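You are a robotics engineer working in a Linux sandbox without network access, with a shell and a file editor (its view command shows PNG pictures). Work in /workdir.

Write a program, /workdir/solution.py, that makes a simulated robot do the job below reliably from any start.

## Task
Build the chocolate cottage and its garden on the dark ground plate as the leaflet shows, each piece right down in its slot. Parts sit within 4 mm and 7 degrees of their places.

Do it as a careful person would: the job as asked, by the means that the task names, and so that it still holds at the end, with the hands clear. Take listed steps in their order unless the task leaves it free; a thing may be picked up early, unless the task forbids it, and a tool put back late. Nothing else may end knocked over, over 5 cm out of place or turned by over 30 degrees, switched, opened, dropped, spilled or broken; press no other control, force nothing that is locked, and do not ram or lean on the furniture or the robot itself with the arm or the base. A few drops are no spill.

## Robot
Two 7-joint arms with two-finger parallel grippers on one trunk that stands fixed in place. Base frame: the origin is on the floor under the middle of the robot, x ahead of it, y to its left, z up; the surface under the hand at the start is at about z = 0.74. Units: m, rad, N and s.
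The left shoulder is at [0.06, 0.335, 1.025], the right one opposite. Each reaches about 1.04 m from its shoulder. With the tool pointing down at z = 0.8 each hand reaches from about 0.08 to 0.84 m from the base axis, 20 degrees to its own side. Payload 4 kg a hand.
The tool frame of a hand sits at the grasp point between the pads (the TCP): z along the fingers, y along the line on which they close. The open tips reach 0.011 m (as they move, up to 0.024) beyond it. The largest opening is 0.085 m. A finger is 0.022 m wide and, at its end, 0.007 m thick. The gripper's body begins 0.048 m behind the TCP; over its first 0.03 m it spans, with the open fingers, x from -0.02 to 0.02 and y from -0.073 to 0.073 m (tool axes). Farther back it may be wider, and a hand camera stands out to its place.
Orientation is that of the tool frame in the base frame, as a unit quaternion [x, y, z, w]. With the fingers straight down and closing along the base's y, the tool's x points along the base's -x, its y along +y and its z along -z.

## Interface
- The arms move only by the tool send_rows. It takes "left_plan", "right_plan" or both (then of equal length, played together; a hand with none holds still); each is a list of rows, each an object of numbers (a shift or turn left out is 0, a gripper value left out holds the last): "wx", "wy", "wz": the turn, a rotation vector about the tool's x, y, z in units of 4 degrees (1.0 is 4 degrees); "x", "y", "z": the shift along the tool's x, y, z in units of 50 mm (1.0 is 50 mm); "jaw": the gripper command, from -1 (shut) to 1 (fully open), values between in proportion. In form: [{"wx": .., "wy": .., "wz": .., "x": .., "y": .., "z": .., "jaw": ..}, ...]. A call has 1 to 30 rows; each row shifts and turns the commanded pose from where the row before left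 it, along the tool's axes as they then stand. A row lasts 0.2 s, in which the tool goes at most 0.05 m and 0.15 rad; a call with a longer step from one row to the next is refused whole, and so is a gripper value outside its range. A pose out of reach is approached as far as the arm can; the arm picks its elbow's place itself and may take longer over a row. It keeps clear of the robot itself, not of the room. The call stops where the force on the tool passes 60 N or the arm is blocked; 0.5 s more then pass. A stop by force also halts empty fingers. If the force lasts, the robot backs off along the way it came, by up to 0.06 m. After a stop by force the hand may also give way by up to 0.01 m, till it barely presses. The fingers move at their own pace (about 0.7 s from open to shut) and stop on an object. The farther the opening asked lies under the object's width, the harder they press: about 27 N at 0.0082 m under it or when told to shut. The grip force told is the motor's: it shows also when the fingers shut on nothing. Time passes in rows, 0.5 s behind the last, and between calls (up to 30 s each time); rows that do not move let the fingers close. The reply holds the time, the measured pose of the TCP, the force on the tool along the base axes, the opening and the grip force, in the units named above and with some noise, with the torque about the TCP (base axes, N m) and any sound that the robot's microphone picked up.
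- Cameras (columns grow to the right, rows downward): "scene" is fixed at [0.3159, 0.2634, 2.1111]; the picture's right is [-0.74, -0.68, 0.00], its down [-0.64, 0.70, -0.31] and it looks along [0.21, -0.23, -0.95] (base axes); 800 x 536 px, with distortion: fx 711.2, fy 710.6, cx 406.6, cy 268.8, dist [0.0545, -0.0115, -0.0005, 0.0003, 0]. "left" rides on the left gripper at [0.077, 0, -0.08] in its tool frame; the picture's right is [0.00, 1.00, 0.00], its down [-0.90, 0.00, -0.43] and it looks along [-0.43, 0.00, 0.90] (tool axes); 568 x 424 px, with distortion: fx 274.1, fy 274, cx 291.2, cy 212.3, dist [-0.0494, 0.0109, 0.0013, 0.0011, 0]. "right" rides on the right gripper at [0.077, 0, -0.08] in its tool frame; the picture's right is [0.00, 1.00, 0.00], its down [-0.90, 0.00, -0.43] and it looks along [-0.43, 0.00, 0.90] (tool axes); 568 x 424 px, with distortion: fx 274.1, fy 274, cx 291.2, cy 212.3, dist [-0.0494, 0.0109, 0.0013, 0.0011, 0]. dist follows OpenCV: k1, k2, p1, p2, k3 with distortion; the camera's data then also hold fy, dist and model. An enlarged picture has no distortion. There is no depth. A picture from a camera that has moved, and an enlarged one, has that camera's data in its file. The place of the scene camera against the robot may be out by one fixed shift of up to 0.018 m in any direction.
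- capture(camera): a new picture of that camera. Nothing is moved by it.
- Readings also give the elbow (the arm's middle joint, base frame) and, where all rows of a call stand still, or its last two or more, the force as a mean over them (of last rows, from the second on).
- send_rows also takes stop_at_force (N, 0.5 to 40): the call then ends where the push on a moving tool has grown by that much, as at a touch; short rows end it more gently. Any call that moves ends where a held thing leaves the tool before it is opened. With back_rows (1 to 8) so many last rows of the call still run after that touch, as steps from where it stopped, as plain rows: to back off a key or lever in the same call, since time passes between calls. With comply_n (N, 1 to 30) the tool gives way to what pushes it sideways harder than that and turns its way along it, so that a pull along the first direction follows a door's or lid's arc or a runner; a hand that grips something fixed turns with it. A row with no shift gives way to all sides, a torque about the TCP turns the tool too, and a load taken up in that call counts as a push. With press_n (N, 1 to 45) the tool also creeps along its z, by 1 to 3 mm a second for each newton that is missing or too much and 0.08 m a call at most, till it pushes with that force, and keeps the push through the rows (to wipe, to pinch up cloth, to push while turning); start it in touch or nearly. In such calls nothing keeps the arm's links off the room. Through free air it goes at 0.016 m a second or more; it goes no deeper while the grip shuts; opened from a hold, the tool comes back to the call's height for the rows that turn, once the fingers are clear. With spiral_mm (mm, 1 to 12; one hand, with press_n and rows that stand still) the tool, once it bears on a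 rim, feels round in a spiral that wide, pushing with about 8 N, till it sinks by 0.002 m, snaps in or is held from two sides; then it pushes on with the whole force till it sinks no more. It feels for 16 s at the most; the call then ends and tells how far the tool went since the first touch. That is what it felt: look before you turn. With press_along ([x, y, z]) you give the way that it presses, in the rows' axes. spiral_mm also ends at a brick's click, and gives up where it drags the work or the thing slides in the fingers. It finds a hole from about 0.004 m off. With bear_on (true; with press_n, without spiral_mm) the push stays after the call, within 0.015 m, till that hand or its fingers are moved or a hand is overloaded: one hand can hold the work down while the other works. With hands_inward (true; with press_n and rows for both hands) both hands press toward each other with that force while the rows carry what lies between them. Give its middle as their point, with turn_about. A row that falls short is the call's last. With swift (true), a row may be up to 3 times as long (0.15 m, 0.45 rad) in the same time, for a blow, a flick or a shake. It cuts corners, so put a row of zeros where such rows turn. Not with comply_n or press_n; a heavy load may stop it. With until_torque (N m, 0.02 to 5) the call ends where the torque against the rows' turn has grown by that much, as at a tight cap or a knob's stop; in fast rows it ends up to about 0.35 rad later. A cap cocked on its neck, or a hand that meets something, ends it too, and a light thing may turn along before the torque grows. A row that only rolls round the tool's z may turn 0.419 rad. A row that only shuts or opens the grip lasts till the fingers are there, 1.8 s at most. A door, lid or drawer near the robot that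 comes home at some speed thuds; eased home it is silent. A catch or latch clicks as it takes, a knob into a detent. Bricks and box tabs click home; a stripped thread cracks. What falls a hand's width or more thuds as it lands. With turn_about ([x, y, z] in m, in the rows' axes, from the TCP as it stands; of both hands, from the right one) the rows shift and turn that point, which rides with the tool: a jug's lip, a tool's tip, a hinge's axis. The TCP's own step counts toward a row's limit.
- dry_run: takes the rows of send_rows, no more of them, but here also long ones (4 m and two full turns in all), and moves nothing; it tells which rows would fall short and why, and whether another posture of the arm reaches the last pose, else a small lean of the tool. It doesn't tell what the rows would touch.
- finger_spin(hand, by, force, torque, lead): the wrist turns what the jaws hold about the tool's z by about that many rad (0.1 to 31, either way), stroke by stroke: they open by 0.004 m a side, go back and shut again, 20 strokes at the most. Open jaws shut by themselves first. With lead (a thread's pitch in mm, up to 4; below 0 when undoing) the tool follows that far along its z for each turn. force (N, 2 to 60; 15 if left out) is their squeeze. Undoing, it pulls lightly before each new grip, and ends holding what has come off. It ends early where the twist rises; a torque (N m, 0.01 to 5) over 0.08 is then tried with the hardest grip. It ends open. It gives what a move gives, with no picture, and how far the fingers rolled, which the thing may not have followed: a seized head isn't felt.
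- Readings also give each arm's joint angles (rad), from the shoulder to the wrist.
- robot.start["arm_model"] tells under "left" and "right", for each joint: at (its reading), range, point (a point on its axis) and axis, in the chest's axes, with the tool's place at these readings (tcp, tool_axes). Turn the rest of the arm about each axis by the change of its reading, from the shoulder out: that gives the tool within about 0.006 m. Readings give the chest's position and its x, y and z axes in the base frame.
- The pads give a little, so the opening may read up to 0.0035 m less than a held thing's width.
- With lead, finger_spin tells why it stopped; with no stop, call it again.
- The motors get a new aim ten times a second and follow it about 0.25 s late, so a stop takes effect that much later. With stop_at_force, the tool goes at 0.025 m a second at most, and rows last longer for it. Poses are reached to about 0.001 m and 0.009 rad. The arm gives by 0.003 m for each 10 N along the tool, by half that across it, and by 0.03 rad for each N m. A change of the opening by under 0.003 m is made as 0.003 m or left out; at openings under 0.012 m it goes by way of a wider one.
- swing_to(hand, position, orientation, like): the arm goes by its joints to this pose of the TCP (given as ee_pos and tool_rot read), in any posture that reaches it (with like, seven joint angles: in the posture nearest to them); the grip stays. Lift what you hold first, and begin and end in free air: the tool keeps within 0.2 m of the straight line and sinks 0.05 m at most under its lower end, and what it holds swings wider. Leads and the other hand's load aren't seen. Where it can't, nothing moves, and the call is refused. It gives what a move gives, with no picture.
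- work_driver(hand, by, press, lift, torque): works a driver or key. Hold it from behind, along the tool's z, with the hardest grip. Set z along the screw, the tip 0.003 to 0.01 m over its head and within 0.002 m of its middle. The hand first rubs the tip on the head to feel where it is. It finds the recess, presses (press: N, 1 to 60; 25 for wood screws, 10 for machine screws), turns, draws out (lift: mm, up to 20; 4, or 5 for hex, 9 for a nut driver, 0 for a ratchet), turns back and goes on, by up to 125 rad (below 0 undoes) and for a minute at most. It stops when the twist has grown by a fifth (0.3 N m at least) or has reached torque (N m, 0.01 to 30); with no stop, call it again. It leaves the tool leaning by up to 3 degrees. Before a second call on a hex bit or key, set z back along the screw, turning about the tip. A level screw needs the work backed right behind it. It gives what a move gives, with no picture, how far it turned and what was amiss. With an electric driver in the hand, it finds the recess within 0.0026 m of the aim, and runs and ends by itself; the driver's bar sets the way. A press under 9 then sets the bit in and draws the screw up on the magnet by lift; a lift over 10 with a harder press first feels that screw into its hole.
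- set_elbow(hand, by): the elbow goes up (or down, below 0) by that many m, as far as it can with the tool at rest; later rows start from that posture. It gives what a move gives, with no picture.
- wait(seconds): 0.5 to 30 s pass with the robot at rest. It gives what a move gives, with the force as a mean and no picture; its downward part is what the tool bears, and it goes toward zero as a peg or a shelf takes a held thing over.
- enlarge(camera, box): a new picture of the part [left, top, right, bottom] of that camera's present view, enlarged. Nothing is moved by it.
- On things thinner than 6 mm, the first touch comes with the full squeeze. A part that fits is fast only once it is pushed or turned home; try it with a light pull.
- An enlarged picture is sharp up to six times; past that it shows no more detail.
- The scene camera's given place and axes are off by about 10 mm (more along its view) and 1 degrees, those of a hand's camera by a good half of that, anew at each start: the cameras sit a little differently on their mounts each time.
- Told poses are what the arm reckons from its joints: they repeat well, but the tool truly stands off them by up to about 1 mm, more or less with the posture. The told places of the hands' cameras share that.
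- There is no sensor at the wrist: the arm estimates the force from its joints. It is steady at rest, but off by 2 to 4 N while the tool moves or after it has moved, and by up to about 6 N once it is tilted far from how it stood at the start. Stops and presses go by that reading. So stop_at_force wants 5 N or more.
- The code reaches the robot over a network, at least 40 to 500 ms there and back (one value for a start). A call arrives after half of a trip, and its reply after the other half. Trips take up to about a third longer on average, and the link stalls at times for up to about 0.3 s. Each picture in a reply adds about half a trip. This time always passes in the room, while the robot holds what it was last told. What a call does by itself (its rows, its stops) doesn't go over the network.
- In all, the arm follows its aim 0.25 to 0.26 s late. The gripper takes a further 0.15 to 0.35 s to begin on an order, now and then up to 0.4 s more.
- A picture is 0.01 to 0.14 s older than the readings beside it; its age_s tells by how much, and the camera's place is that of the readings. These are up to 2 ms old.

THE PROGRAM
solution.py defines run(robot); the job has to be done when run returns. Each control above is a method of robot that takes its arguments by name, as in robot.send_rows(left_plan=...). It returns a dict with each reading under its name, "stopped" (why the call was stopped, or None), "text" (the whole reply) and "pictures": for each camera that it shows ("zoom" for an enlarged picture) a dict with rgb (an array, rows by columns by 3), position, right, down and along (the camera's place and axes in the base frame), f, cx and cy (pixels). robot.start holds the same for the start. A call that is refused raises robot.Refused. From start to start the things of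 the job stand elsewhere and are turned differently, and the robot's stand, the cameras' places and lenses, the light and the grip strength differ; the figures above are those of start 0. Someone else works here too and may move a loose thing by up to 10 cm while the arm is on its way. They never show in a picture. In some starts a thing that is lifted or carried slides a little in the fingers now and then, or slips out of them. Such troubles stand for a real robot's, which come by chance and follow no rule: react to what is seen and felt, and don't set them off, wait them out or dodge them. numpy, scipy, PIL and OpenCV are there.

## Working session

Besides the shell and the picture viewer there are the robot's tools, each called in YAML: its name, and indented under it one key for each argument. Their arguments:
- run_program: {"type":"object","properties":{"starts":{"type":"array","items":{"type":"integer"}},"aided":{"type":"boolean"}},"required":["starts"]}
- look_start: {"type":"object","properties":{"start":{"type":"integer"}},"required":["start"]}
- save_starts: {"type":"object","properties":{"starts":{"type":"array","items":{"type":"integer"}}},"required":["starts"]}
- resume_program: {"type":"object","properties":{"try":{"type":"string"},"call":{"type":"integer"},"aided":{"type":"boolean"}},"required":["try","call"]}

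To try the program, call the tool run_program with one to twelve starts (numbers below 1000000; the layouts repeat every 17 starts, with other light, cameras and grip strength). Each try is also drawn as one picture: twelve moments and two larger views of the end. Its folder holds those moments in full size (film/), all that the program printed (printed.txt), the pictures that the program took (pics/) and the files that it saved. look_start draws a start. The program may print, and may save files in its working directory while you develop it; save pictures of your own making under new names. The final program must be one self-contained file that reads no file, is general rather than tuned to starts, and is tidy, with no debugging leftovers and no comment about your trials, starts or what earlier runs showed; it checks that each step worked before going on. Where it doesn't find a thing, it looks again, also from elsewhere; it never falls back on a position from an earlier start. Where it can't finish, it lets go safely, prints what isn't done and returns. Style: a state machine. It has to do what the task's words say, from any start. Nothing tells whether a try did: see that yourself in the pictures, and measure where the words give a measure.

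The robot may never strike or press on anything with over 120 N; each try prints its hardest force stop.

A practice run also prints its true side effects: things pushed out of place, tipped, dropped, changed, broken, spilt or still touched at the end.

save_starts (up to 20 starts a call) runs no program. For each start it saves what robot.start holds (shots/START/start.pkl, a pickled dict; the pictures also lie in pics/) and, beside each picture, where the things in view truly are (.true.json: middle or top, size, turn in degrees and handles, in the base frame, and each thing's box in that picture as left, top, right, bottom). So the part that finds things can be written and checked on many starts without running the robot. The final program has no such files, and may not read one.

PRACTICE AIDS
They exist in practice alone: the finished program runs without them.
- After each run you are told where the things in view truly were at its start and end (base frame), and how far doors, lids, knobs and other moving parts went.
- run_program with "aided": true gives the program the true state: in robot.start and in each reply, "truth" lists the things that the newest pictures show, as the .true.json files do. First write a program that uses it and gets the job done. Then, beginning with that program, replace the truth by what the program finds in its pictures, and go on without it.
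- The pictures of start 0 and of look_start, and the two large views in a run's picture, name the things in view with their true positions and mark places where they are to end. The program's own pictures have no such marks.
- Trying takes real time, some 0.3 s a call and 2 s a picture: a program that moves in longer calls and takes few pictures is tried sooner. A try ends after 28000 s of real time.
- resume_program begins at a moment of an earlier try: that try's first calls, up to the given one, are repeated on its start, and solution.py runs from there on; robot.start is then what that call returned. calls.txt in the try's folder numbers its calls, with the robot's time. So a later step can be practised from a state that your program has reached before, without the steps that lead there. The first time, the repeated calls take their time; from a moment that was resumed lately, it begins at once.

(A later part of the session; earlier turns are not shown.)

```bash
cd /workdir && cat src/c_arm.py src/d_vision.py src/d_vision2.py
```

```text
# ---------------------------------------------------------------- the arms' kinematics

class Kinematics:
    """One arm, from the model in the start reading."""

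    def __init__(self, hand, start):
        model = start["arm_model"][hand]
        chest = pose(np.array(start["chest axes"]).T, start["chest position"])
        self.side = SIDE[hand]
        self.at, self.limits = np.array(model["at"]), np.array(model["range"])
        self.points, self.axes = apply(chest, np.array(model["point"])), unit(np.array(model["axis"]) @ chest[:3, :3].T)
        self.tool = chest @ pose(Rotation.from_matrix(np.array(model["tool_axes"]).T).as_matrix(), model["tcp"])
        self.shoulder = self.points[1]
        self.span = np.linalg.norm(np.diff(self.points[[1, 3, 5]], axis=0), axis=1).sum()
        self.cross = np.array([np.cross(np.eye(3), a) for a in self.axes])
        self.resting = self.postures([pose(np.diag([-1.0, 1, -1]), (0.4, 0.4 * self.side, 1.02))])[0][1][0]

    def forward(self, q):
        """Tool poses, joint points and joint axes for a batch of postures."""
        q = np.atleast_2d(q) - self.at
        rot, offset = np.tile(np.eye(3), (len(q), 1, 1)), np.zeros((len(q), 3))
        points, axes = [], []
        for K, point, axis, angle in zip(self.cross, self.points, self.axes, q.T[:, :, None, None]):
            points.append(rot @ point + offset)
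            axes.append(rot @ axis)
            rot = rot @ (np.eye(3) + np.sin(angle) * K + (1 - np.cos(angle)) * (K @ K))
            offset = points[-1] - rot @ point
        tools = np.tile(np.eye(4), (len(q), 1, 1))
        tools[:, :3, :3], tools[:, :3, 3] = rot @ self.tool[:3, :3], rot @ self.tool[:3, 3] + offset
        return tools, np.stack(points, 1), np.stack(axes, 1)

    def spare_reach(self, tools):
        """By how much the wrist stays inside the arm's span at these tool poses."""
        wrists = tools[..., :3, 3] - WRIST_BACK * tools[..., :3, 2]
        return self.span - np.linalg.norm(wrists - self.shoulder, axis=-1)

    def solve(self, target, seeds, rounds=30):
        """The postures, one from each seed that gets there, with the tool at the target."""
        q = np.array(np.atleast_2d(seeds), float)
        for _ in range(rounds):
            tools, points, axes = self.forward(q)
            error = np.c_[target[:3, 3] - tools[:, :3, 3],
                          0.3 * Rotation.from_matrix(target[:3, :3] @ tools[:, :3, :3].transpose(0, 2, 1)).as_rotvec()]
            there = np.linalg.norm(error, axis=1) < 0.5 * MM
            if there.all():
                break
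            J = np.concatenate([np.cross(axes, tools[:, None, :3, 3] - points), 0.3 * axes], axis=2)
            step = (J @ np.linalg.solve(J.transpose(0, 2, 1) @ J + 1e-4 * np.eye(6), error[:, :, None]))[..., 0]
            q += step / np.maximum(1, np.abs(step).max(1, keepdims=True) / 0.5)
        return q[there]

    def strain(self, q):
        """How awkward each posture is; infinite at a joint's end or with the elbow low."""
        q = np.atleast_2d(q)
        room = np.minimum(q - self.limits[:, 0], self.limits[:, 1] - q)
        elbow = self.forward(q)[1][:, 3] - self.shoulder
        cost = (np.maximum(0.6 - room, 0) ** 2).sum(1) * 4 + np.maximum(0.55 - np.abs(q[:, 5]), 0) ** 2 * 12
        cost += 0.8 * (q[:, 5] < 0) + 4 * np.maximum(0.04 - self.side * elbow[:, 1], 0) + 3 * np.maximum(0.2 - elbow[:, 2], 0)
        return np.where((room.min(1) > 0.13) & (elbow[:, 2] > 0.02), cost, np.inf)

    def postures(self, path):
        """Postures at the path's first pose from which the arm can follow it, the easiest first, with their strain."""
        seeds = [(out, 0.7, swivel, 1.3, roll, bend, wrist)
                 for out, swivel in ((0.3, 0), (0, -0.6), (-0.3, -1.2))
                 for roll, bend in ((0.4, 1.1), (-2.6, -1.1)) for wrist in (-2, 0, 2)]
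        found = []
        starts = (self.solve(path[0], seeds) + np.pi) % (2 * np.pi) - np.pi
        starts = starts[np.unique(np.round(starts / 0.15), axis=0, return_index=True)[1]] if len(starts) else starts
        for q in starts[np.argsort(self.strain(starts))][:6] if len(starts) else ():
            track = [q]
            for target in path[1:]:
                track += list(self.solve(target, track[-1]))
            strain = self.strain(np.array(track)).max()
            if len(track) == len(path) and np.isfinite(strain):
                found.append((strain, np.array(track)))
        return sorted(found, key=lambda entry: entry[0])

    def rest(self, wrist):
        """The posture in which the arm is out of the way, with this angle of its last joint."""
        return np.r_[self.resting[:6], np.clip(wrist, -2.4, 2.4)]

    def bones(self, q):
        """Points along the arm from the shoulder to the wrist, for a batch of postures."""
        joints = self.forward(q)[1][:, [1, 3, 5]]
        return np.vstack([(joints[:, :2] * (1 - share) + joints[:, 1:] * share).reshape(-1, 3) for share in np.linspace(0, 1, 8)])

    def limbs(self, q):
        """Upper arm, forearm and wrist as things."""
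        tools, points, _ = self.forward(q)
        joints = list(points[0, [1, 3, 5]]) + [apply(tools[0], -0.24 * Z)]
        return [Thing(limb_shape(round(np.linalg.norm(b - a) / MM, -1)), pose(aimed(b - a, X + Y + Z), a))
                for a, b in zip(joints, joints[1:])]


# ---------------------------------------------------------------- fitting models to the edges in pictures

TONES = np.array([(3, 0, 1 / 3), (-3, -3, 1 / 3), (0, 3, 1 / 3)])     # from log colour to two hues and the brightness
DARKNESS = 12                                                         # added to colours before their log is taken


class Sight:
    """A pinhole camera on its mount at a station of the tool, with the things that it may show."""

    def __init__(self, f, centre, size, station, mount, things):
        self.f, self.centre, self.size = float(f), np.array(centre, float), np.array(size)
        self.station, self.mount, self.things = station, mount, things

    @property
    def pose(self):
        return self.station.local @ self.mount.local

    def project(self, points):
        local = apply(inv(self.pose), points)
        return self.f * local[..., :2] / np.maximum(local[..., 2:], 1e-3) + self.centre, local[..., 2]

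    def rays(self, pixels):
        flat = (np.atleast_2d(pixels) - self.centre) / self.f
        return unit(np.c_[flat, np.ones(len(flat))]) @ self.pose[:3, :3].T

    def shows(self, pixels, margin=3):
        return ((pixels >= margin) & (pixels < self.size - 1 - margin)).all(-1)


class View(Sight):
    """A sight with its picture, freed of distortion."""

    def __init__(self, picture, station, mount, things):
        self.rgb = np.asarray(picture["rgb"], np.float32)[..., :3]
        super().__init__(picture["f"], (picture["cx"], picture["cy"]), self.rgb.shape[1::-1], station, mount, things)
        if picture.get("dist") is not None:
            lens = np.array([[self.f, 0, self.centre[0]], [0, picture["fy"], self.centre[1]], [0, 0, 1]])
            plain = lens.copy()
            plain[1, 1] = self.f
            self.rgb = cv2.undistort(self.rgb, lens, np.asarray(picture["dist"], float), None, plain)

    def sample(self, pixels):
        pixels = pixels.astype(np.float32)
        return cv2.remap(self.rgb, pixels[..., 0], pixels[..., 1], cv2.INTER_LINEAR, borderMode=cv2.BORDER_REPLICATE)


def outline_points(sight, thing, spacing=7):
    """Points along the thing's outlines and creases that face the camera, with their directions in the picture."""
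    T = thing.pose
    a, b, n1, n2 = thing.shape.edges.transpose(1, 0, 2)
    to_eye = apply(inv(T), sight.pose[:3, 3]) - a
    front1, front2 = (n1 * to_eye).sum(1) > 0, (n2 * to_eye).sum(1) > 0
    chosen = (front1 != front2) | (front1 & ((n1 * n2).sum(1) < 0.6))
    a, b = apply(T, a[chosen]), apply(T, b[chosen])
    (pa, da), (pb, db) = sight.project(a), sight.project(b)
    length = np.where(np.minimum(da, db) > 0.02, np.linalg.norm(pb - pa, axis=1), 0)
    counts = np.where(length > 2.5, np.clip(length // spacing, 1, 150), 0).astype(int)
    edge = np.repeat(np.arange(len(a)), counts)
    share = (np.arange(len(edge)) - np.repeat(np.cumsum(counts) - counts, counts) + 0.5) / counts[edge]
    points, along = a[edge] + (b - a)[edge] * share[:, None], unit(pb - pa)[edge]
    inside = sight.shows(sight.project(points)[0], 4)
    return points[inside], along[inside]


class Trace:
    """The edges of some things that a sight should show, and what its picture shows across each of them."""

    def __init__(self, sight, traced):
        self.sight, self.traced, eye = sight, traced, sight.pose[:3, 3]
        outlines = [outline_points(sight, thing) for thing in traced]
        points, along = (np.vstack(v) for v in zip(*outlines))
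        owner = np.repeat(np.arange(len(traced)), [len(p) for p, _ in outlines])
        pixels, across = sight.project(points)[0], along[:, ::-1] * [-1, 1]
        rays = sight.rays(np.vstack([pixels + aside * across for aside in (0, -0.9, 0.9, -3.2, 3.2)]))
        things = traced + [thing for thing in sight.things if thing not in traced]
        depth, colour, normal = [np.split(v, 5) for v in cast(things, eye, rays)]
        seen = depth[0] > np.linalg.norm(points - eye, axis=1) - 0.25 * MM
        contrast = np.log((PALETTE[colour[2]] + DARKNESS) / (PALETTE[colour[1]] + DARKNESS)) @ TONES
        jump = np.abs(np.minimum(depth[1], 9) - np.minimum(depth[2], 9)) > 6 * MM
        plain = contrast.any(1) & (colour[1] == colour[3]) & (colour[2] == colour[4])
        keep = seen & (contrast.any(1) | jump | ((normal[1] * normal[2]).sum(1) < 0.6))
        self.points, self.owner, self.pixels, self.along, self.across, self.contrast, self.plain = (
            v[keep] for v in (points, owner, pixels, along, across, contrast, plain))
        self.per_mm = sight.f * MM / sight.project(self.points)[1]
        self.noise = np.hypot(0.5, 0.12 * self.per_mm)

    def rates(self, frames):
        """By how many pixels each edge moves across itself for a change of each frame."""
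        sight = self.sight
        aside = ((self.pixels - sight.centre) * self.across).sum(1) / sight.f
        pull = (np.c_[self.across, -aside] * (self.per_mm / MM)[:, None]) @ sight.pose[:3, :3].T
        columns = []
        for frame in frames:
            riding = np.array([frame in thing.chain for thing in self.traced], float)[self.owner]
            T = (sight.pose if frame is sight.mount else frame.pose) @ frame.pivot
            rates = np.c_[pull @ T[:3, :3], np.cross(self.points - T[:3, 3], pull) @ T[:3, :3]]
            columns.append(rates * (riding - (frame in (sight.station, sight.mount)))[:, None])
        return np.hstack(columns)

    def scan(self, reach):
        """Strength (0 to 1, at peaks only) and exact offset of the picture's edges across each model edge."""
        steps = np.arange(-reach - 3, reach + 4)
        ray = self.pixels[:, None] + steps[None, :, None] * self.across[:, None]
        profile = np.mean([self.sight.sample(ray + k * self.along[:, None]) for k in (-2, -1, 0, 1, 2)], axis=0)
        smooth, gradient = gaussian_filter1d(profile, 1.0, axis=1) + DARKNESS, gaussian_filter1d(profile, 1.0, axis=1, order=1)
        slope, level = (gradient / smooth) @ TONES, smooth.mean(2)
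        hue_step, light_step = np.linalg.norm(self.contrast[:, :2], axis=1, keepdims=True), self.contrast[:, 2:]
        hue = (slope[..., :2] * unit(self.contrast[:, None, :2])).sum(2)
        light = np.where(np.abs(light_step) > 0.7, slope[..., 2] * np.sign(light_step), np.abs(slope[..., 2]))
        trust = hue_step / (hue_step + np.abs(light_step) + 0.15)       # shadows change the light, but not the hue
        rise = trust * hue + (1 - trust) * np.where(trust > 0.7, np.minimum(light, 3 * hue), light)
        faint = np.maximum(0.06 * (trust * hue_step + (1 - trust) * np.abs(light_step)), 0.012 + 2.5 / level)
        before, here, after = (np.linalg.norm(gradient[:, k:k - 6], axis=2) for k in (2, 3, 4))
        peak = (here >= before) & (here > after) & (rise[:, 3:-3] > 0) & self.sight.shows(ray[:, 3:-3], 1)
        strength = np.where(peak, (rise ** 2 / (rise ** 2 + faint ** 2))[:, 3:-3], 0)
        fine = np.where(peak, (before - after) / np.minimum(2 * (before - 2 * here + after), -1e-6), 0)
        return strength * np.where(self.plain, 1, 0.5)[:, None], steps[3:-3] + fine


def trace_all(views, traced):
    return [trace for trace in (Trace(view, traced) for view in views) if len(trace.points)]


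def best_step(rates, strength, now, spread):
    """Cross-entropy search for the change that lays the most model edges on edges of the pictures."""
    rng = np.random.default_rng(0)
    some = rng.permutation(len(rates))[:600]
    rates, strength = rates[some], strength[some]
    rows, reach = np.arange(len(rates)), strength.shape[1] // 2
    best, centre, root = np.zeros(len(now)), np.zeros(len(now)), np.diag(1.3 * spread)
    offsets = np.arange(2 * reach + 1)
    for _ in range(6):
        blur = max(1.2, 0.22 * np.median(np.linalg.norm(rates @ root, axis=1)))
        kernel = np.exp(-0.5 * (np.subtract.outer(offsets, offsets) / blur) ** 2)
        table = np.zeros((len(rates), 2 * reach + 3), np.float32)
        for k in offsets:
            table[:, k + 1] = (strength * kernel[k]).max(1)
        tries = np.vstack([best, centre + rng.standard_normal((1200, len(now))) @ root.T])
        cells = np.clip(np.rint(tries @ rates.T).astype(int) + reach + 1, 0, 2 * reach + 2)
        score = table[rows, cells].mean(1) - 0.002 * (((tries + now) / spread) ** 2).sum(1)
        elite = tries[np.argsort(-score)[:50]]
        best, centre = elite[0], elite[:15].mean(0)
        root = np.linalg.cholesky(np.cov(elite.T) + np.diag((0.02 * spread) ** 2))
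    return best


def fit(views, frames, traced, searches=1, rounds=2):
    """Changes the freed frames till the traced things lie on the pictures' edges: by wide searches, then finely."""
    spread = np.concatenate([frame.spread for frame in frames])
    for wide in [True] * searches + [False] * rounds:
        traces = trace_all(views, traced)
        if not traces:
            return
        rates, noise = np.vstack([t.rates(frames) for t in traces]), np.concatenate([t.noise for t in traces])
        reach = int(np.clip(3 * np.percentile(np.linalg.norm(rates * spread, axis=1), 90), 8, 80)) if wide else 8
        strength, offset = (np.vstack(v) for v in zip(*[t.scan(reach) for t in traces]))
        now = np.concatenate([frame.change for frame in frames])
        step = best_step(rates, strength, now, spread) if wide else np.zeros(len(now))
        for slack in (5, 3.5, 2.5, 2, 1.5, 1.5):
            miss = offset - (rates @ step)[:, None]
            belief = strength * np.exp(-0.5 * (miss / (slack * noise)[:, None]) ** 2)
            pick = np.arange(len(rates)), belief.argmax(1)
            weighted = rates.T * (belief[pick] / (3 * noise) ** 2)
            step = np.linalg.solve(weighted @ rates + np.diag(spread ** -2.0), weighted @ offset[pick] - now / spread ** 2)
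        for frame, change in zip(frames, step.reshape(-1, 6)):
            frame.change = frame.change + change


def agreement(views, traced):
    """The share of the things' plain colour edges that the pictures show, and how many there should be."""
    hits = []
    for trace in trace_all(views, traced):
        strength, offset = trace.scan(5)
        close = np.abs(offset) < (1.2 + 0.35 * trace.per_mm)[:, None]
        hits += list(((strength * close).max(1) > 0.3)[trace.plain])
    return (float(np.mean(hits)) if hits else 0.0), len(hits)


def support(views, traced):
    """The agreement, which counts for less where few edges show."""
    share, count = agreement(views, traced)
    return share * min(count / 20, 1)


def refind(views, thing, doubts):
    """Fits a freed thing under ever wider doubts (price, spread, turn about y); gives the price of the one borne out."""
    verdicts, base = [], thing.base
    for price, spread, degrees in doubts:
        if not verdicts or max(verdict[0] for verdict in verdicts) < 0.93 - price:
            thing.base, thing.change = base @ thing.pivot @ turn(Y, degrees) @ inv(thing.pivot), np.zeros(6)
            fit(views, [thing.allow(spread)], [thing], searches=1 + (price > 0.1) + (price > 0.2))
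            share = support(views, [thing])
            if not verdicts or share > 0.5 + price:
                verdicts.append((share - price, price, thing.base, thing.change, thing.spread))
    _, price, thing.base, thing.change, thing.spread = max(verdicts, key=lambda verdict: verdict[0])
    return price


def exposure(sight, things):
    """The share of the things' edges that nothing else hides."""
    bare = Sight(sight.f, sight.centre, sight.size, sight.station, sight.mount, [])
    return len(Trace(sight, things).points) / max(len(Trace(bare, things).points), 1)


def information(sight, thing):
    """How much a sight would tell about the freed thing's pose."""
    trace = Trace(sight, [thing])
    rates = trace.rates([thing])
    weight = np.clip(np.linalg.norm(trace.contrast, axis=1), 0.05, np.where(trace.plain, 1, 0.3))
    return (rates.T * weight / (3 * trace.noise) ** 2) @ rates


# ---------------------------------------------------------------- finding things by their colours

BENCH = np.array([(0.42, -0.72), (1.06, 0.72)])
SHADES = [COLOUR_ID[name] for name in ("dark", "milk", "black", "slot", "pad")]


@lru_cache(maxsize=4)
def colour_classes(view):
    """For each pixel the nearest colour of the palette, judged against the bright grey of the table."""
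    rgb = cv2.GaussianBlur(view.rgb, (0, 0), 0.9) + 4
    level = rgb.mean(2)
    grey = (np.ptp(rgb, axis=2) < 0.2 * level) & (level > 0.6 * np.percentile(level, 97))
    white = np.median(rgb[grey], axis=0) if grey.sum() > 200 else np.full(3, np.percentile(level, 97))

    def features(c):
        return np.stack([np.log(c[..., 0] / c[..., 1]), np.log(c[..., 2] / c[..., 1]), np.log(c.mean(-1))], -1)

    seen, known = features(rgb / white), features((PALETTE + 4) / (PALETTE[0] + 4))
    known[[COLOUR_ID[name] for name in ("robot", "slot", "pad")]] = 9
    tolerance = 0.035 + 0.17 * np.hypot(known[:, 0], known[:, 1])
    spread = np.c_[tolerance, tolerance, np.full(len(known), 0.3)]
    return np.argmin([(((seen - k) / s) ** 2).sum(2) + np.log(s).sum() for k, s in zip(known, spread)], axis=0)


def draw(sight, things, shrink=1):
    """The things' colours as the sight would show them, -1 elsewhere."""
    canvas = np.full(tuple(-(-sight.size[::-1] // shrink)), -1, np.int16)
    to_camera, patches = inv(sight.pose), []
    for thing in things:
        T = thing.pose
        for s in thing.shape.bulk:
            local = apply(to_camera @ T, s.points)
            if local[:, 2].min() > 0.01:
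                pixels = (sight.f * local[:, :2] / local[:, 2:] + sight.centre) / shrink
                patches.append((apply(T, s.points)[:, 2].max(), s.colour, np.clip(pixels, -4000, 4000)))
    for _, colour, pixels in sorted(patches, key=lambda patch: patch[0]):
        cv2.fillConvexPoly(canvas, cv2.convexHull(np.rint(pixels * 4).astype(np.int32)), colour, cv2.LINE_8, 2)
    return canvas


def on_level(sight, pixel, z):
    eye, ray = sight.pose[:3, 3], sight.rays(np.array(pixel, float))[0]
    return eye + ray * (z - eye[2]) / min(ray[2], -0.05)


def blobs(view, shape):
    """The picture's colour classes, the pixels that known things may account for, and blobs of the shape's colours."""
    colours = [s.colour for s in sorted(shape.bulk, key=lambda s: -np.prod(s.high - s.low))]
    colours = colours[:1] + [c for c in colours if c != COLOUR_ID["cream"]]
    classes, shades = colour_classes(view), SHADES * (COLOUR_ID["dark"] in colours)
    classes = np.where(np.isin(classes, shades), COLOUR_ID["dark"], classes)
    known = np.isin(draw(view, view.things), colours + shades + [COLOUR_ID["black"], COLOUR_ID["robot"]])
    known = cv2.dilate(known.astype(np.uint8), np.ones((5, 5), np.uint8)) > 0
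    wanted = cv2.morphologyEx((np.isin(classes, colours) & ~known).astype(np.uint8), cv2.MORPH_OPEN, np.ones((2, 2), np.uint8))
    _, labels, stats, _ = cv2.connectedComponentsWithStats(wanted)
    hulls = [cv2.convexHull(cv2.findNonZero((labels == k).astype(np.uint8))) for k in np.argsort(-stats[1:, 4])[:25] + 1]
    return classes, known, [cv2.fillConvexPoly(np.zeros(labels.shape, np.uint8), hull, 1) > 0 for hull in hulls]


def guesses(view, kind, rests, ground):
    """For each blob that the kind may be, the poses that cover it best; the likeliest blob first."""
    shape, found = kind.shape, []
    classes, known, areas = blobs(view, shape)
    shrink = 2 if shape.radius > 0.06 else 1
    classes, shown = classes[::shrink, ::shrink], ~known[::shrink, ::shrink]

    def centre(mask, z):
        moments = cv2.moments(mask.astype(np.uint8))
        return on_level(view, np.array([moments["m10"], moments["m01"]]) / max(moments["m00"], 1) * shrink, z)

    for area in (area[::shrink, ::shrink] & shown for area in areas):
        spot, covers = centre(area, ground(None)), []
        if area.sum() < 12 or (spot[:2] < BENCH[0]).any() or (spot[:2] > BENCH[1]).any():
            continue
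        for rest in rests:
            upright = rest % 180 == 0
            for heading in np.arange(0, 360 / (kind.turns if upright else 1 + kind.alike_upside_down), 15):
                T = turn(Z, heading) @ turn(X, rest)
                T = raised(T, ground(spot) - apply(T, shape.corners)[:, 2].min())
                middle = apply(T, shape.middle)
                target = centre(area, middle[2])
                T = shift(target - middle) @ T
                cover = (draw(view, [Thing(shape, T)], shrink) >= 0) & shown
                if not 0.25 < area.sum() / max(cover.sum(), 1) < 3:
                    break
                T = shift(target - centre(cover, middle[2])) @ T
                drawn = draw(view, [Thing(shape, T)], shrink)
                cover = (drawn >= 0) & shown
                covers.append((((cover & area).sum() + (cover & (drawn == classes)).sum()) / 2 / (cover | area).sum(), T))
        covers.sort(key=lambda entry: -entry[0])
        if covers and covers[0][0] > 0.35:
            found.append((covers[0][0], [T for share, T in covers[:6] if share > covers[0][0] - 0.12]))
    return [poses for _, poses in sorted(found, key=lambda entry: -entry[0])]
```

```bash
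cd /workdir && cat src/e_rig.py src/f_plan.py
```

```text
# ---------------------------------------------------------------- the robot

# Doubts about a held piece's known place, in the tool's axes: once it was seen there, as gripped, and after slides.
SLIPS = [(0, (0.3, 0.2, 0.3, 0.25, 0.3, 0.25), 0), (0.07, (1.3, 0.6, 1.3, 0.6, 1.3, 0.6), 0), (0.14, (3, 0.8, 3, 1, 5, 1), 0),
         *((0.21, (8, 1, 8, 2, 14, 2), degrees) for degrees in (0, 25, -25, 50, -50))]


class Setback(Exception):
    """A step did not work out."""


class Refusal(Setback):
    """The robot refused a call."""


def camera_pose(picture):
    axes = np.c_[picture["right"], picture["down"], picture["along"]]
    return pose(Rotation.from_matrix(axes).as_matrix(), picture["position"])


class Rig:
    """The robot with its latest readings."""

    def __init__(self, robot):
        self.robot, self.reading = robot, robot.start

    def call(self, control, **arguments):
        try:
            reply = getattr(self.robot, control)(**arguments)
        except self.robot.Refused as refusal:
            raise Refusal(f"{control} was refused: {refusal}")
        if "left_ee_pos" in reply:
            self.reading = reply
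        return reply


class Arm:
    """One arm with its hand, its camera and what it holds."""

    def __init__(self, rig, hand):
        self.rig, self.hand, self.side = rig, hand, SIDE[hand]
        self.model = Kinematics(hand, rig.reading)
        first = rig.reading["pictures"][hand]
        self.lens = first["f"], np.array([first["cx"], first["cy"]]), np.array(first["rgb"].shape[1::-1])
        self.nominal = inv(pose(self.model.tool[:3, :3], self.read("ee_pos"))) @ camera_pose(first)
        self.mount, self.station = Frame(self.nominal), Frame(self.tool)
        self.load, self.width, self.slips, self.asked = None, 0, SLIPS, FULL_OPENING
        self.way_out = None

    def read(self, name):
        return np.array(self.rig.reading[f"{self.hand}_{name}"], float)

    @property
    def tool(self):
        return pose(Rotation.from_quat(self.read("tool_rot")).as_matrix(), self.read("ee_pos"))

    @property
    def opening(self):
        return float(self.read("opening"))

    @property
    def joints(self):
        return self.read("joint angles")

    @property
    def holds_something(self):
        return self.opening > self.asked + 0.6 * MM

    @property
    def body(self):
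        """The hand, the limbs and the load as things."""
        return [Thing(hand_at(self.opening), self.tool)] + self.model.limbs(self.joints) + [self.load] * bool(self.load)

    @property
    def outline(self):
        """Points of the hand and its load, in the tool's frame."""
        hand = hand_at(self.opening)
        load = [apply(self.load.local, self.load.shape.skin[::2])] if self.load else []
        return np.vstack([hand.corners, hand.skin[::4]] + load)

    def forearm_at(self, tool):
        """About where the forearm and the wrist would be with the tool at a pose near this one."""
        return [Thing(limb.shape, tool @ inv(self.tool) @ limb.pose) for limb in self.model.limbs(self.joints)[1:]]

    def stand_at(self, tool):
        self.station = Frame(tool)
        if self.load:
            self.load.parent = self.station

    def told(self, tool):
        """The pose to ask for, so that the tool comes to this one as the last fit has it."""
        return self.tool @ inv(self.station.local) @ tool

    def move(self, control, **arguments):
        """Gives the reason if the robot stopped short."""
        stopped = self.rig.call(control, **arguments)["stopped"]
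        self.stand_at(self.tool)
        if self.load and not self.holds_something:
            raise Setback(f"the {self.load.kind.name} slipped out of the {self.hand} hand")
        return stopped

    def follow(self, poses, **options):
        rows = []
        for A, B in zip([self.tool] + poses, poses):
            step = untwist(inv(A) @ B) / np.repeat([0.05, 4 * DEG], 3)
            rows.append(dict(zip(("x", "y", "z", "wx", "wy", "wz"), map(float, step))))
        for first in range(0, len(rows), 30):
            stopped = self.move("send_rows", **{self.hand + "_plan": rows[first:first + 30]}, **options)
            if stopped:
                return stopped
        return None

    def go(self, *targets, pace=0.03, **options):
        """Goes straight through the targets, where nothing should be in the way."""
        legs = [line(A, B, pace) for A, B in zip((self.tool,) + targets, targets) if not np.allclose(A, B)]
        stopped = self.follow(sum(legs, []), **options)
        if stopped:
            raise Setback(f"the {self.hand} arm was stopped: {stopped}")

    def settle(self, target, within=0.7 * MM, tries=2):
        for _ in range(tries):
            distance, angle = gap(self.tool, target)
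            if distance > within or angle > 0.6 * DEG:
                self.go(blend(self.tool, target, 0.8), pace=4 * MM)

    def withdraw(self):
        """Leaves a narrow place by its way out: an empty hand steps back by so much, then it rises to such a height."""
        if self.way_out:
            back, top = self.way_out
            self.way_out = 0, top
            off = self.tool @ shift(-Z * (0 if self.load else back))
            rise = max(top - off[2, 3], 0)
            self.go(off, raised(off, min(rise, 0.02)), pace=6 * MM)
            if rise > 0.02:
                self.go(raised(off, rise))
            self.way_out = None

    def swing(self, target, posture):
        stopped = self.move("swing_to", hand=self.hand, position=target[:3, 3].tolist(), like=posture.tolist(),
                            orientation=Rotation.from_matrix(target[:3, :3]).as_quat().tolist())
        if stopped:
            raise Setback(f"the {self.hand} arm was stopped: {stopped}")

    def set_jaws(self, opening):
        opening = float(np.clip(opening, 0, FULL_OPENING))
        if opening != self.asked:
            self.asked = opening
            self.move("send_rows", **{self.hand + "_plan": [{"jaw": 2 * opening / FULL_OPENING - 1}]})

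    def grip(self, piece, way):
        self.set_jaws(way.width - piece.kind.squeeze)
        if not self.holds_something or self.opening > way.width + 2.5 * MM:
            found = self.opening
            self.set_jaws(way.width + 2 * PICK_GAP)
            raise Setback(f"the jaws closed to {found / MM:.1f} mm on the {piece.kind.name}")
        piece.put(self.station.pose @ inv(way.grip), self.station)
        self.load, self.width, self.slips = piece, way.width, SLIPS[1:]
        self.note_grip()

    def note_grip(self):
        """Takes the load's present place as the one from which it may slide, and turn about the pads."""
        self.load.free(np.zeros(6), inv(self.load.local) @ shift(Z * (tip_reach(self.width) - 8 * MM)))

    def let_go(self, gap_):
        self.load = None
        self.set_jaws(self.width + 2 * gap_)

    def sight(self, tool, things, zoom=1):
        """What the camera would see with the tool at this pose."""
        return Sight(*(zoom * v for v in self.lens), Frame(tool), self.mount, things)

    def view(self, things, around=None):
        """A new picture; given points, it is enlarged as far as it still shows them."""
        sight = self.sight(self.tool, things)
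        pixels = np.clip(sight.project(around)[0], 0, sight.size) if around is not None else np.array([(0, 0), sight.size])
        half = sight.size / 2 * max(0.18, (np.ptp(pixels, axis=0) / sight.size).max())
        if half[0] > 0.43 * sight.size[0]:
            picture = self.rig.call("capture", camera=self.hand)["pictures"][self.hand]
        else:
            middle = np.clip((pixels.min(0) + pixels.max(0)) / 2, half, sight.size - half)
            box_ = np.r_[middle - half, middle + half].round().tolist()
            picture = self.rig.call("enlarge", camera=self.hand, box=box_)["pictures"]["zoom"]
        self.stand_at(camera_pose(picture) @ inv(self.nominal))
        return View(picture, self.station, self.mount, things)


# ---------------------------------------------------------------- planning grips

PICK_GAP, RELEASE_GAP = 6 * MM, 3.5 * MM       # between each open jaw and the part
LEAST_ROOM, AMPLE_ROOM = 1.2 * MM, 6 * MM      # between the hand and other things
ACROSS = 0.17                                  # farther than this past the middle, a hand is on the other arm's side


@dataclass
class Grips:
    """Poses of the tool in a part's frame, with the part's width between the jaws and a cost for each."""
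    tools: np.ndarray
    widths: np.ndarray
    costs: np.ndarray


def pinch_grips(kind, axis, width, across, along):
    """Every way to lay the pads on one pair of faces: from all sides, and from shallow to deep."""
    plane = pose(np.c_[X, Z, -Y], (0, 0, kind.shape.middle[2])) if axis is Z else pose(np.c_[np.cross(axis, Z), axis, Z])
    u, v = (np.linspace(a, b, round((b - a) / 1.5) + 1) * MM for a, b in (across, along))
    patch = np.array(list(product(u, [0], v)))
    patch = patch[kind.shape.distance(apply(plane, patch + Y * (width / 2 - 1.2) * MM), MM) <= 0.01 * MM]
    centre = apply(inv(plane), kind.shape.middle)
    enough = min(0.3 * len(patch), 110) if len(u) > 1 else min(0.9 * len(patch), 9)
    found = []
    for degrees in range(0, 360, 15):
        facing = turn(Y, degrees)
        x, _, z = apply(inv(facing), patch).T
        grid = np.array(list(product(np.arange(x.min() - 8 * MM, x.max() + 9 * MM, (4 if len(u) > 1 else 2) * MM),
                                     np.arange(z.min() + 2 * MM, z.max() + 20 * MM, 1.5 * MM))))
        aside, depth = np.abs(x - grid[:, :1]), grid[:, 1:] - z
        under = (aside < 11 * MM) & (depth > 0)
        hold = np.clip(np.minimum(11 * MM - aside, depth) / (3 * MM), 0, 1).sum(1) / enough
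        deepest = np.where(aside < 13 * MM, depth, 0).max(1)
        for (gx, gz), share, inside in zip(*(v[(hold > 0.22) & (deepest < 26 * MM)] for v in (grid, hold, under))):
            lever = np.linalg.norm((patch[inside].mean(0) - centre) * (1, 0, 0.3))
            cost = 3 * max(1 - share, 0) ** 2 + 8 * lever + 0.5 * (kind.pinches[0][0] is not axis)
            tool = plane @ facing @ shift((gx, 0, gz - tip_reach(width * MM)))
            found += [(tool, width * MM, cost), (tool @ turn(Z, 180), width * MM, cost)]
    return found


@lru_cache(maxsize=None)
def grips_of(kind):
    return Grips(*map(np.array, zip(*[grip for pinch in kind.pinches for grip in pinch_grips(kind, *pinch)])))


@dataclass
class Way:
    """How a hand visits a part: it hovers above it, and when empty it comes and goes by way of a step back."""
    part: np.ndarray
    grip: np.ndarray
    width: float
    back: float
    rise: float
    posture: np.ndarray

    def tool(self, kind, part):
        """The tool's pose for the part as it now stands."""
        return kind.nearest(part, self.part) @ self.grip


class Visit:
    """What it costs one arm to take a part at a pose, or leave it there, for each grip; worked out as needed."""

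    def __init__(self, arm, kind, grips, part, things, gap_, rise, least=LEAST_ROOM):
        self.model, self.kind, self.grips, self.things = arm.model, kind, grips, things
        self.gap, self.rise, self.least = gap_, rise, least
        self.parts, self.ways = part @ kind.symmetries, {}
        self.tools = tools = self.parts[None] @ grips.tools[:, None]
        spare = np.minimum(self.model.spare_reach(tools), self.model.spare_reach(raised(tools, rise)))
        along = tools[..., :3, 2]
        outward = unit((part[:3, 3] - self.model.shoulder) * (1, 1, 0))
        costs = 0.35 * (np.arccos(np.clip(-along[..., 2], -1, 1)) / (45 * DEG)) ** 2 + 1.5 * np.maximum(-tools[..., 2, 0], 0)
        costs += 2 * np.maximum(1 - spare / 0.06, 0) ** 2 + np.maximum(-along @ outward, 0)
        costs += 0.3 * np.maximum(self.model.side * along[..., 1], 0) + 0.1 * (1 - tools[..., :3, 0] @ outward)
        costs += 5 * max(-self.model.side * part[1, 3] - ACROSS, 0)
        self.costs = np.where((spare > 0.008 + 3 * least) & (along[..., 2] < 0.05), costs, np.inf)
        self.best = self.costs.min(1)

    def way(self, g):
        return self.ways.get((g, self.costs[g].argmin()))

    def refine(self, g):
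        """Tests the most promising turn of the part for grip g, and rules out all that would fail likewise."""
        s = self.costs[g].argmin()
        if self.way(g) or not np.isfinite(self.costs[g, s]):
            return
        tool, width = self.tools[g, s], self.grips.widths[g]
        room, back, failures = self._room(tool, width)
        tracks = [] if failures else self.model.postures([raised(tool, self.rise), raised(tool, self.rise / 2), tool])
        if tracks:
            self.ways[g, s] = Way(self.parts[s], self.grips.tools[g], width, back, self.rise, tracks[0][1][0])
            extra = 1.6 * (1 - room / AMPLE_ROOM) ** 2 + tracks[0][0] + 3 * back
            self.costs[g] += [extra if k == s else 0 if (g, k) in self.ways else min(extra, 0.6) for k in range(len(self.parts))]
        else:
            self.costs[g, s] = np.inf
            rest = np.isfinite(self.costs) & (self.grips.widths == width)[:, None]
            failures = failures or [lambda tools: np.abs(tools - tool).max((1, 2)) < 0.01]
            self.costs[rest] += np.where(np.all([fails(self.tools[rest]) for fails in failures], axis=0), np.inf, 0)
        self.best = self.costs.min(1)

    def _room(self, tool, width):
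        """The hand's room and its step back; or else tests for the tool poses that fail as this one does."""
        wide, room = width + 2 * self.gap, AMPLE_ROOM
        for opening, heights in ((wide, (0,)), (width, (0, 8, 20, 40))):
            spare, fails = self._sweep(tool, opening, [(0, h * MM) for h in heights], self.things, self.least)
            room = min(room, spare)
            if room <= self.least:
                return room, 0, [fails]
        exits, everything = [], self.things + [Thing(self.kind.shape, self.parts[0])]
        for back in (0, 0.035):
            moves = [(back * k / 3, 0) for k in (1, 2, 3) if back] + [(back, h * MM) for h in (8, 16, 26, 40, 70)]
            least = self.least if back else max(self.least, min(room - MM, 2.5 * MM))
            spare, fails = self._sweep(tool, wide, moves, everything, least)
            if spare > least:
                return min(room, spare + 2.5 * MM), back, []
            exits.append(fails)
        return room, 0, exits

    @staticmethod
    def _sweep(tool, opening, moves, things, least):
        def moved(tools, back, height):
            return raised(tools @ shift(-back * Z), height)

        points = hand_at(opening).skin
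        cloud = swept(points, [moved(tool, *move) for move in moves])
        room = distances(cloud.reshape(-1, 3), things, AMPLE_ROOM).reshape(len(moves), -1)
        worst = room.min(1).argmin()
        hitting = np.argsort(room[worst])[:(room[worst] <= least).sum() or 1]
        witnesses = points[hitting[::len(hitting) // 3 + 1]]
        return room.min(), lambda tools: clearance(witnesses, moved(tools, *moves[worst]), things, AMPLE_ROOM) <= least


def serves(visits, g):
    """Whether grip g, once tested, serves each of the visits."""
    for visit in visits:
        visit.refine(g)
        if not visit.way(g):
            return False
    return True


def cheapest_grip(costs, visits, patience=600):
    """The grip that serves all the visits at about the least cost, with that cost."""
    tested = []
    for count in range(patience):
        totals = costs + sum(visit.best for visit in visits)
        g = totals.argmin()
        if not np.isfinite(totals[g]) or (tested and min(tested)[0] < totals[g] + 0.02 * len(tested) + count / 300):
            break
        if serves(visits, g):
            tested.append((costs[g] + sum(visit.best[g] for visit in visits), g))
    return min(tested, default=(np.inf, None))


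PASS_BACK = 0.07        # how far from its grip a hand waits in a hand-over


def hands_fit(kind, grips, widths, least=4 * MM):
    """Whether each hand can come and go, open, while the other one holds the part."""
    for hand, other in OTHER.items():
        path = [grips[hand] @ shift(-Z * back * MM) for back in (0, 12, 25, 45)]
        wide = hand_at(widths[hand] + 2 * PICK_GAP).skin
        if (clearance(wide, path, [Thing(hand_at(widths[other]), grips[other])], 6 * MM).min() < least
                or clearance(wide, path, [Thing(kind.shape, np.eye(4))], 3 * MM).min() < least / 2):
            return False
    return True


@dataclass
class Meeting:
    """The part's pose in a hand-over, and for each arm its postures while it waits and while it grips."""
    part: np.ndarray
    postures: dict


def meeting(grips, widths, arms, floor):
    """Where both hands, with these grips on the part, are at ease above the floor."""
    left, right = grips["left"], grips["right"]
    apart = unit(left[:3, 2] - right[:3, 2])
    between = pose(aimed(apart, left[:3, 2] + right[:3, 2] + 0.01 * left[:3, 0]), (left[:3, 3] + right[:3, 3]) / 2)
    for height, ahead, dip in product((0.07, 0.13), (0.56, 0.5), (60, 30, 90, 0, 120, -30, 180)):
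        part = pose(aimed(-Y, spin(Y * dip * DEG) @ X), (ahead, 0, floor + height)) @ inv(between)
        postures = {}
        for hand, arm in arms.items():
            path = [part @ grips[hand] @ shift(-PASS_BACK * Z), part @ grips[hand]]
            if arm.model.spare_reach(path[1]) > 0.04 and swept(hand_at(widths[hand]).corners, path)[..., 2].min() > floor:
                postures.update({hand: track for strain, track in arm.model.postures(path)[:1] if strain < 1.2})
        if len(postures) == 2:
            return Meeting(part, postures)
    return None


def cheapest_pass(arms, giver, given, give_visits, taking, floor, patience=500):
    """The cheapest way to hand the part over so that the other hand can make its visit: cost, both grips, meeting."""
    taken, taker = taking.grips, OTHER[giver]

    def costs():
        return given.costs + sum(visit.best for visit in give_visits), taken.costs + taking.best

    rows, columns = (np.nonzero(np.isfinite(v))[0] for v in costs())
    rows, columns = (np.random.default_rng(0).permutation(v)[:1500] for v in (rows, columns))
    pairs = 1 + given.tools[rows, :3, 2] @ taken.tools[columns, :3, 2].T
    pairs = np.where(pairs < 1.55, 0.8 * np.maximum(pairs - 0.7, 0), np.inf)
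    for depth, apart in ((15, 30), (-10, 48), (-60, 95)):
        here, there = (apply(T, Z * depth * MM) for T in (given.tools[rows], taken.tools[columns]))
        pairs[cdist(here, there) < apart * MM] = np.inf
    for _ in range(patience if pairs.size else 0):
        giving, taking_costs = costs()
        totals = pairs + giving[rows, None] + taking_costs[columns]
        i, j = np.unravel_index(totals.argmin(), totals.shape)
        g, t = rows[i], columns[j]
        if not np.isfinite(totals[i, j]):
            break
        tested = all(visit.way(g) for visit in give_visits) and taking.way(t)
        if not (serves(give_visits, g) and serves([taking], t) and tested):
            continue
        grips, widths = {giver: given.tools[g], taker: taken.tools[t]}, {giver: given.widths[g], taker: taken.widths[t]}
        place = hands_fit(taking.kind, grips, widths) and meeting(grips, widths, arms, floor)
        if place:
            return totals[i, j], g, t, place
        alike = [np.abs(T - T[k]).max((1, 2)) < 3.5 * MM for T, k in ((given.tools[rows], i), (taken.tools[columns], j))]
        pairs[np.ix_(*alike)] = np.inf
    return np.inf, None, None, None
```

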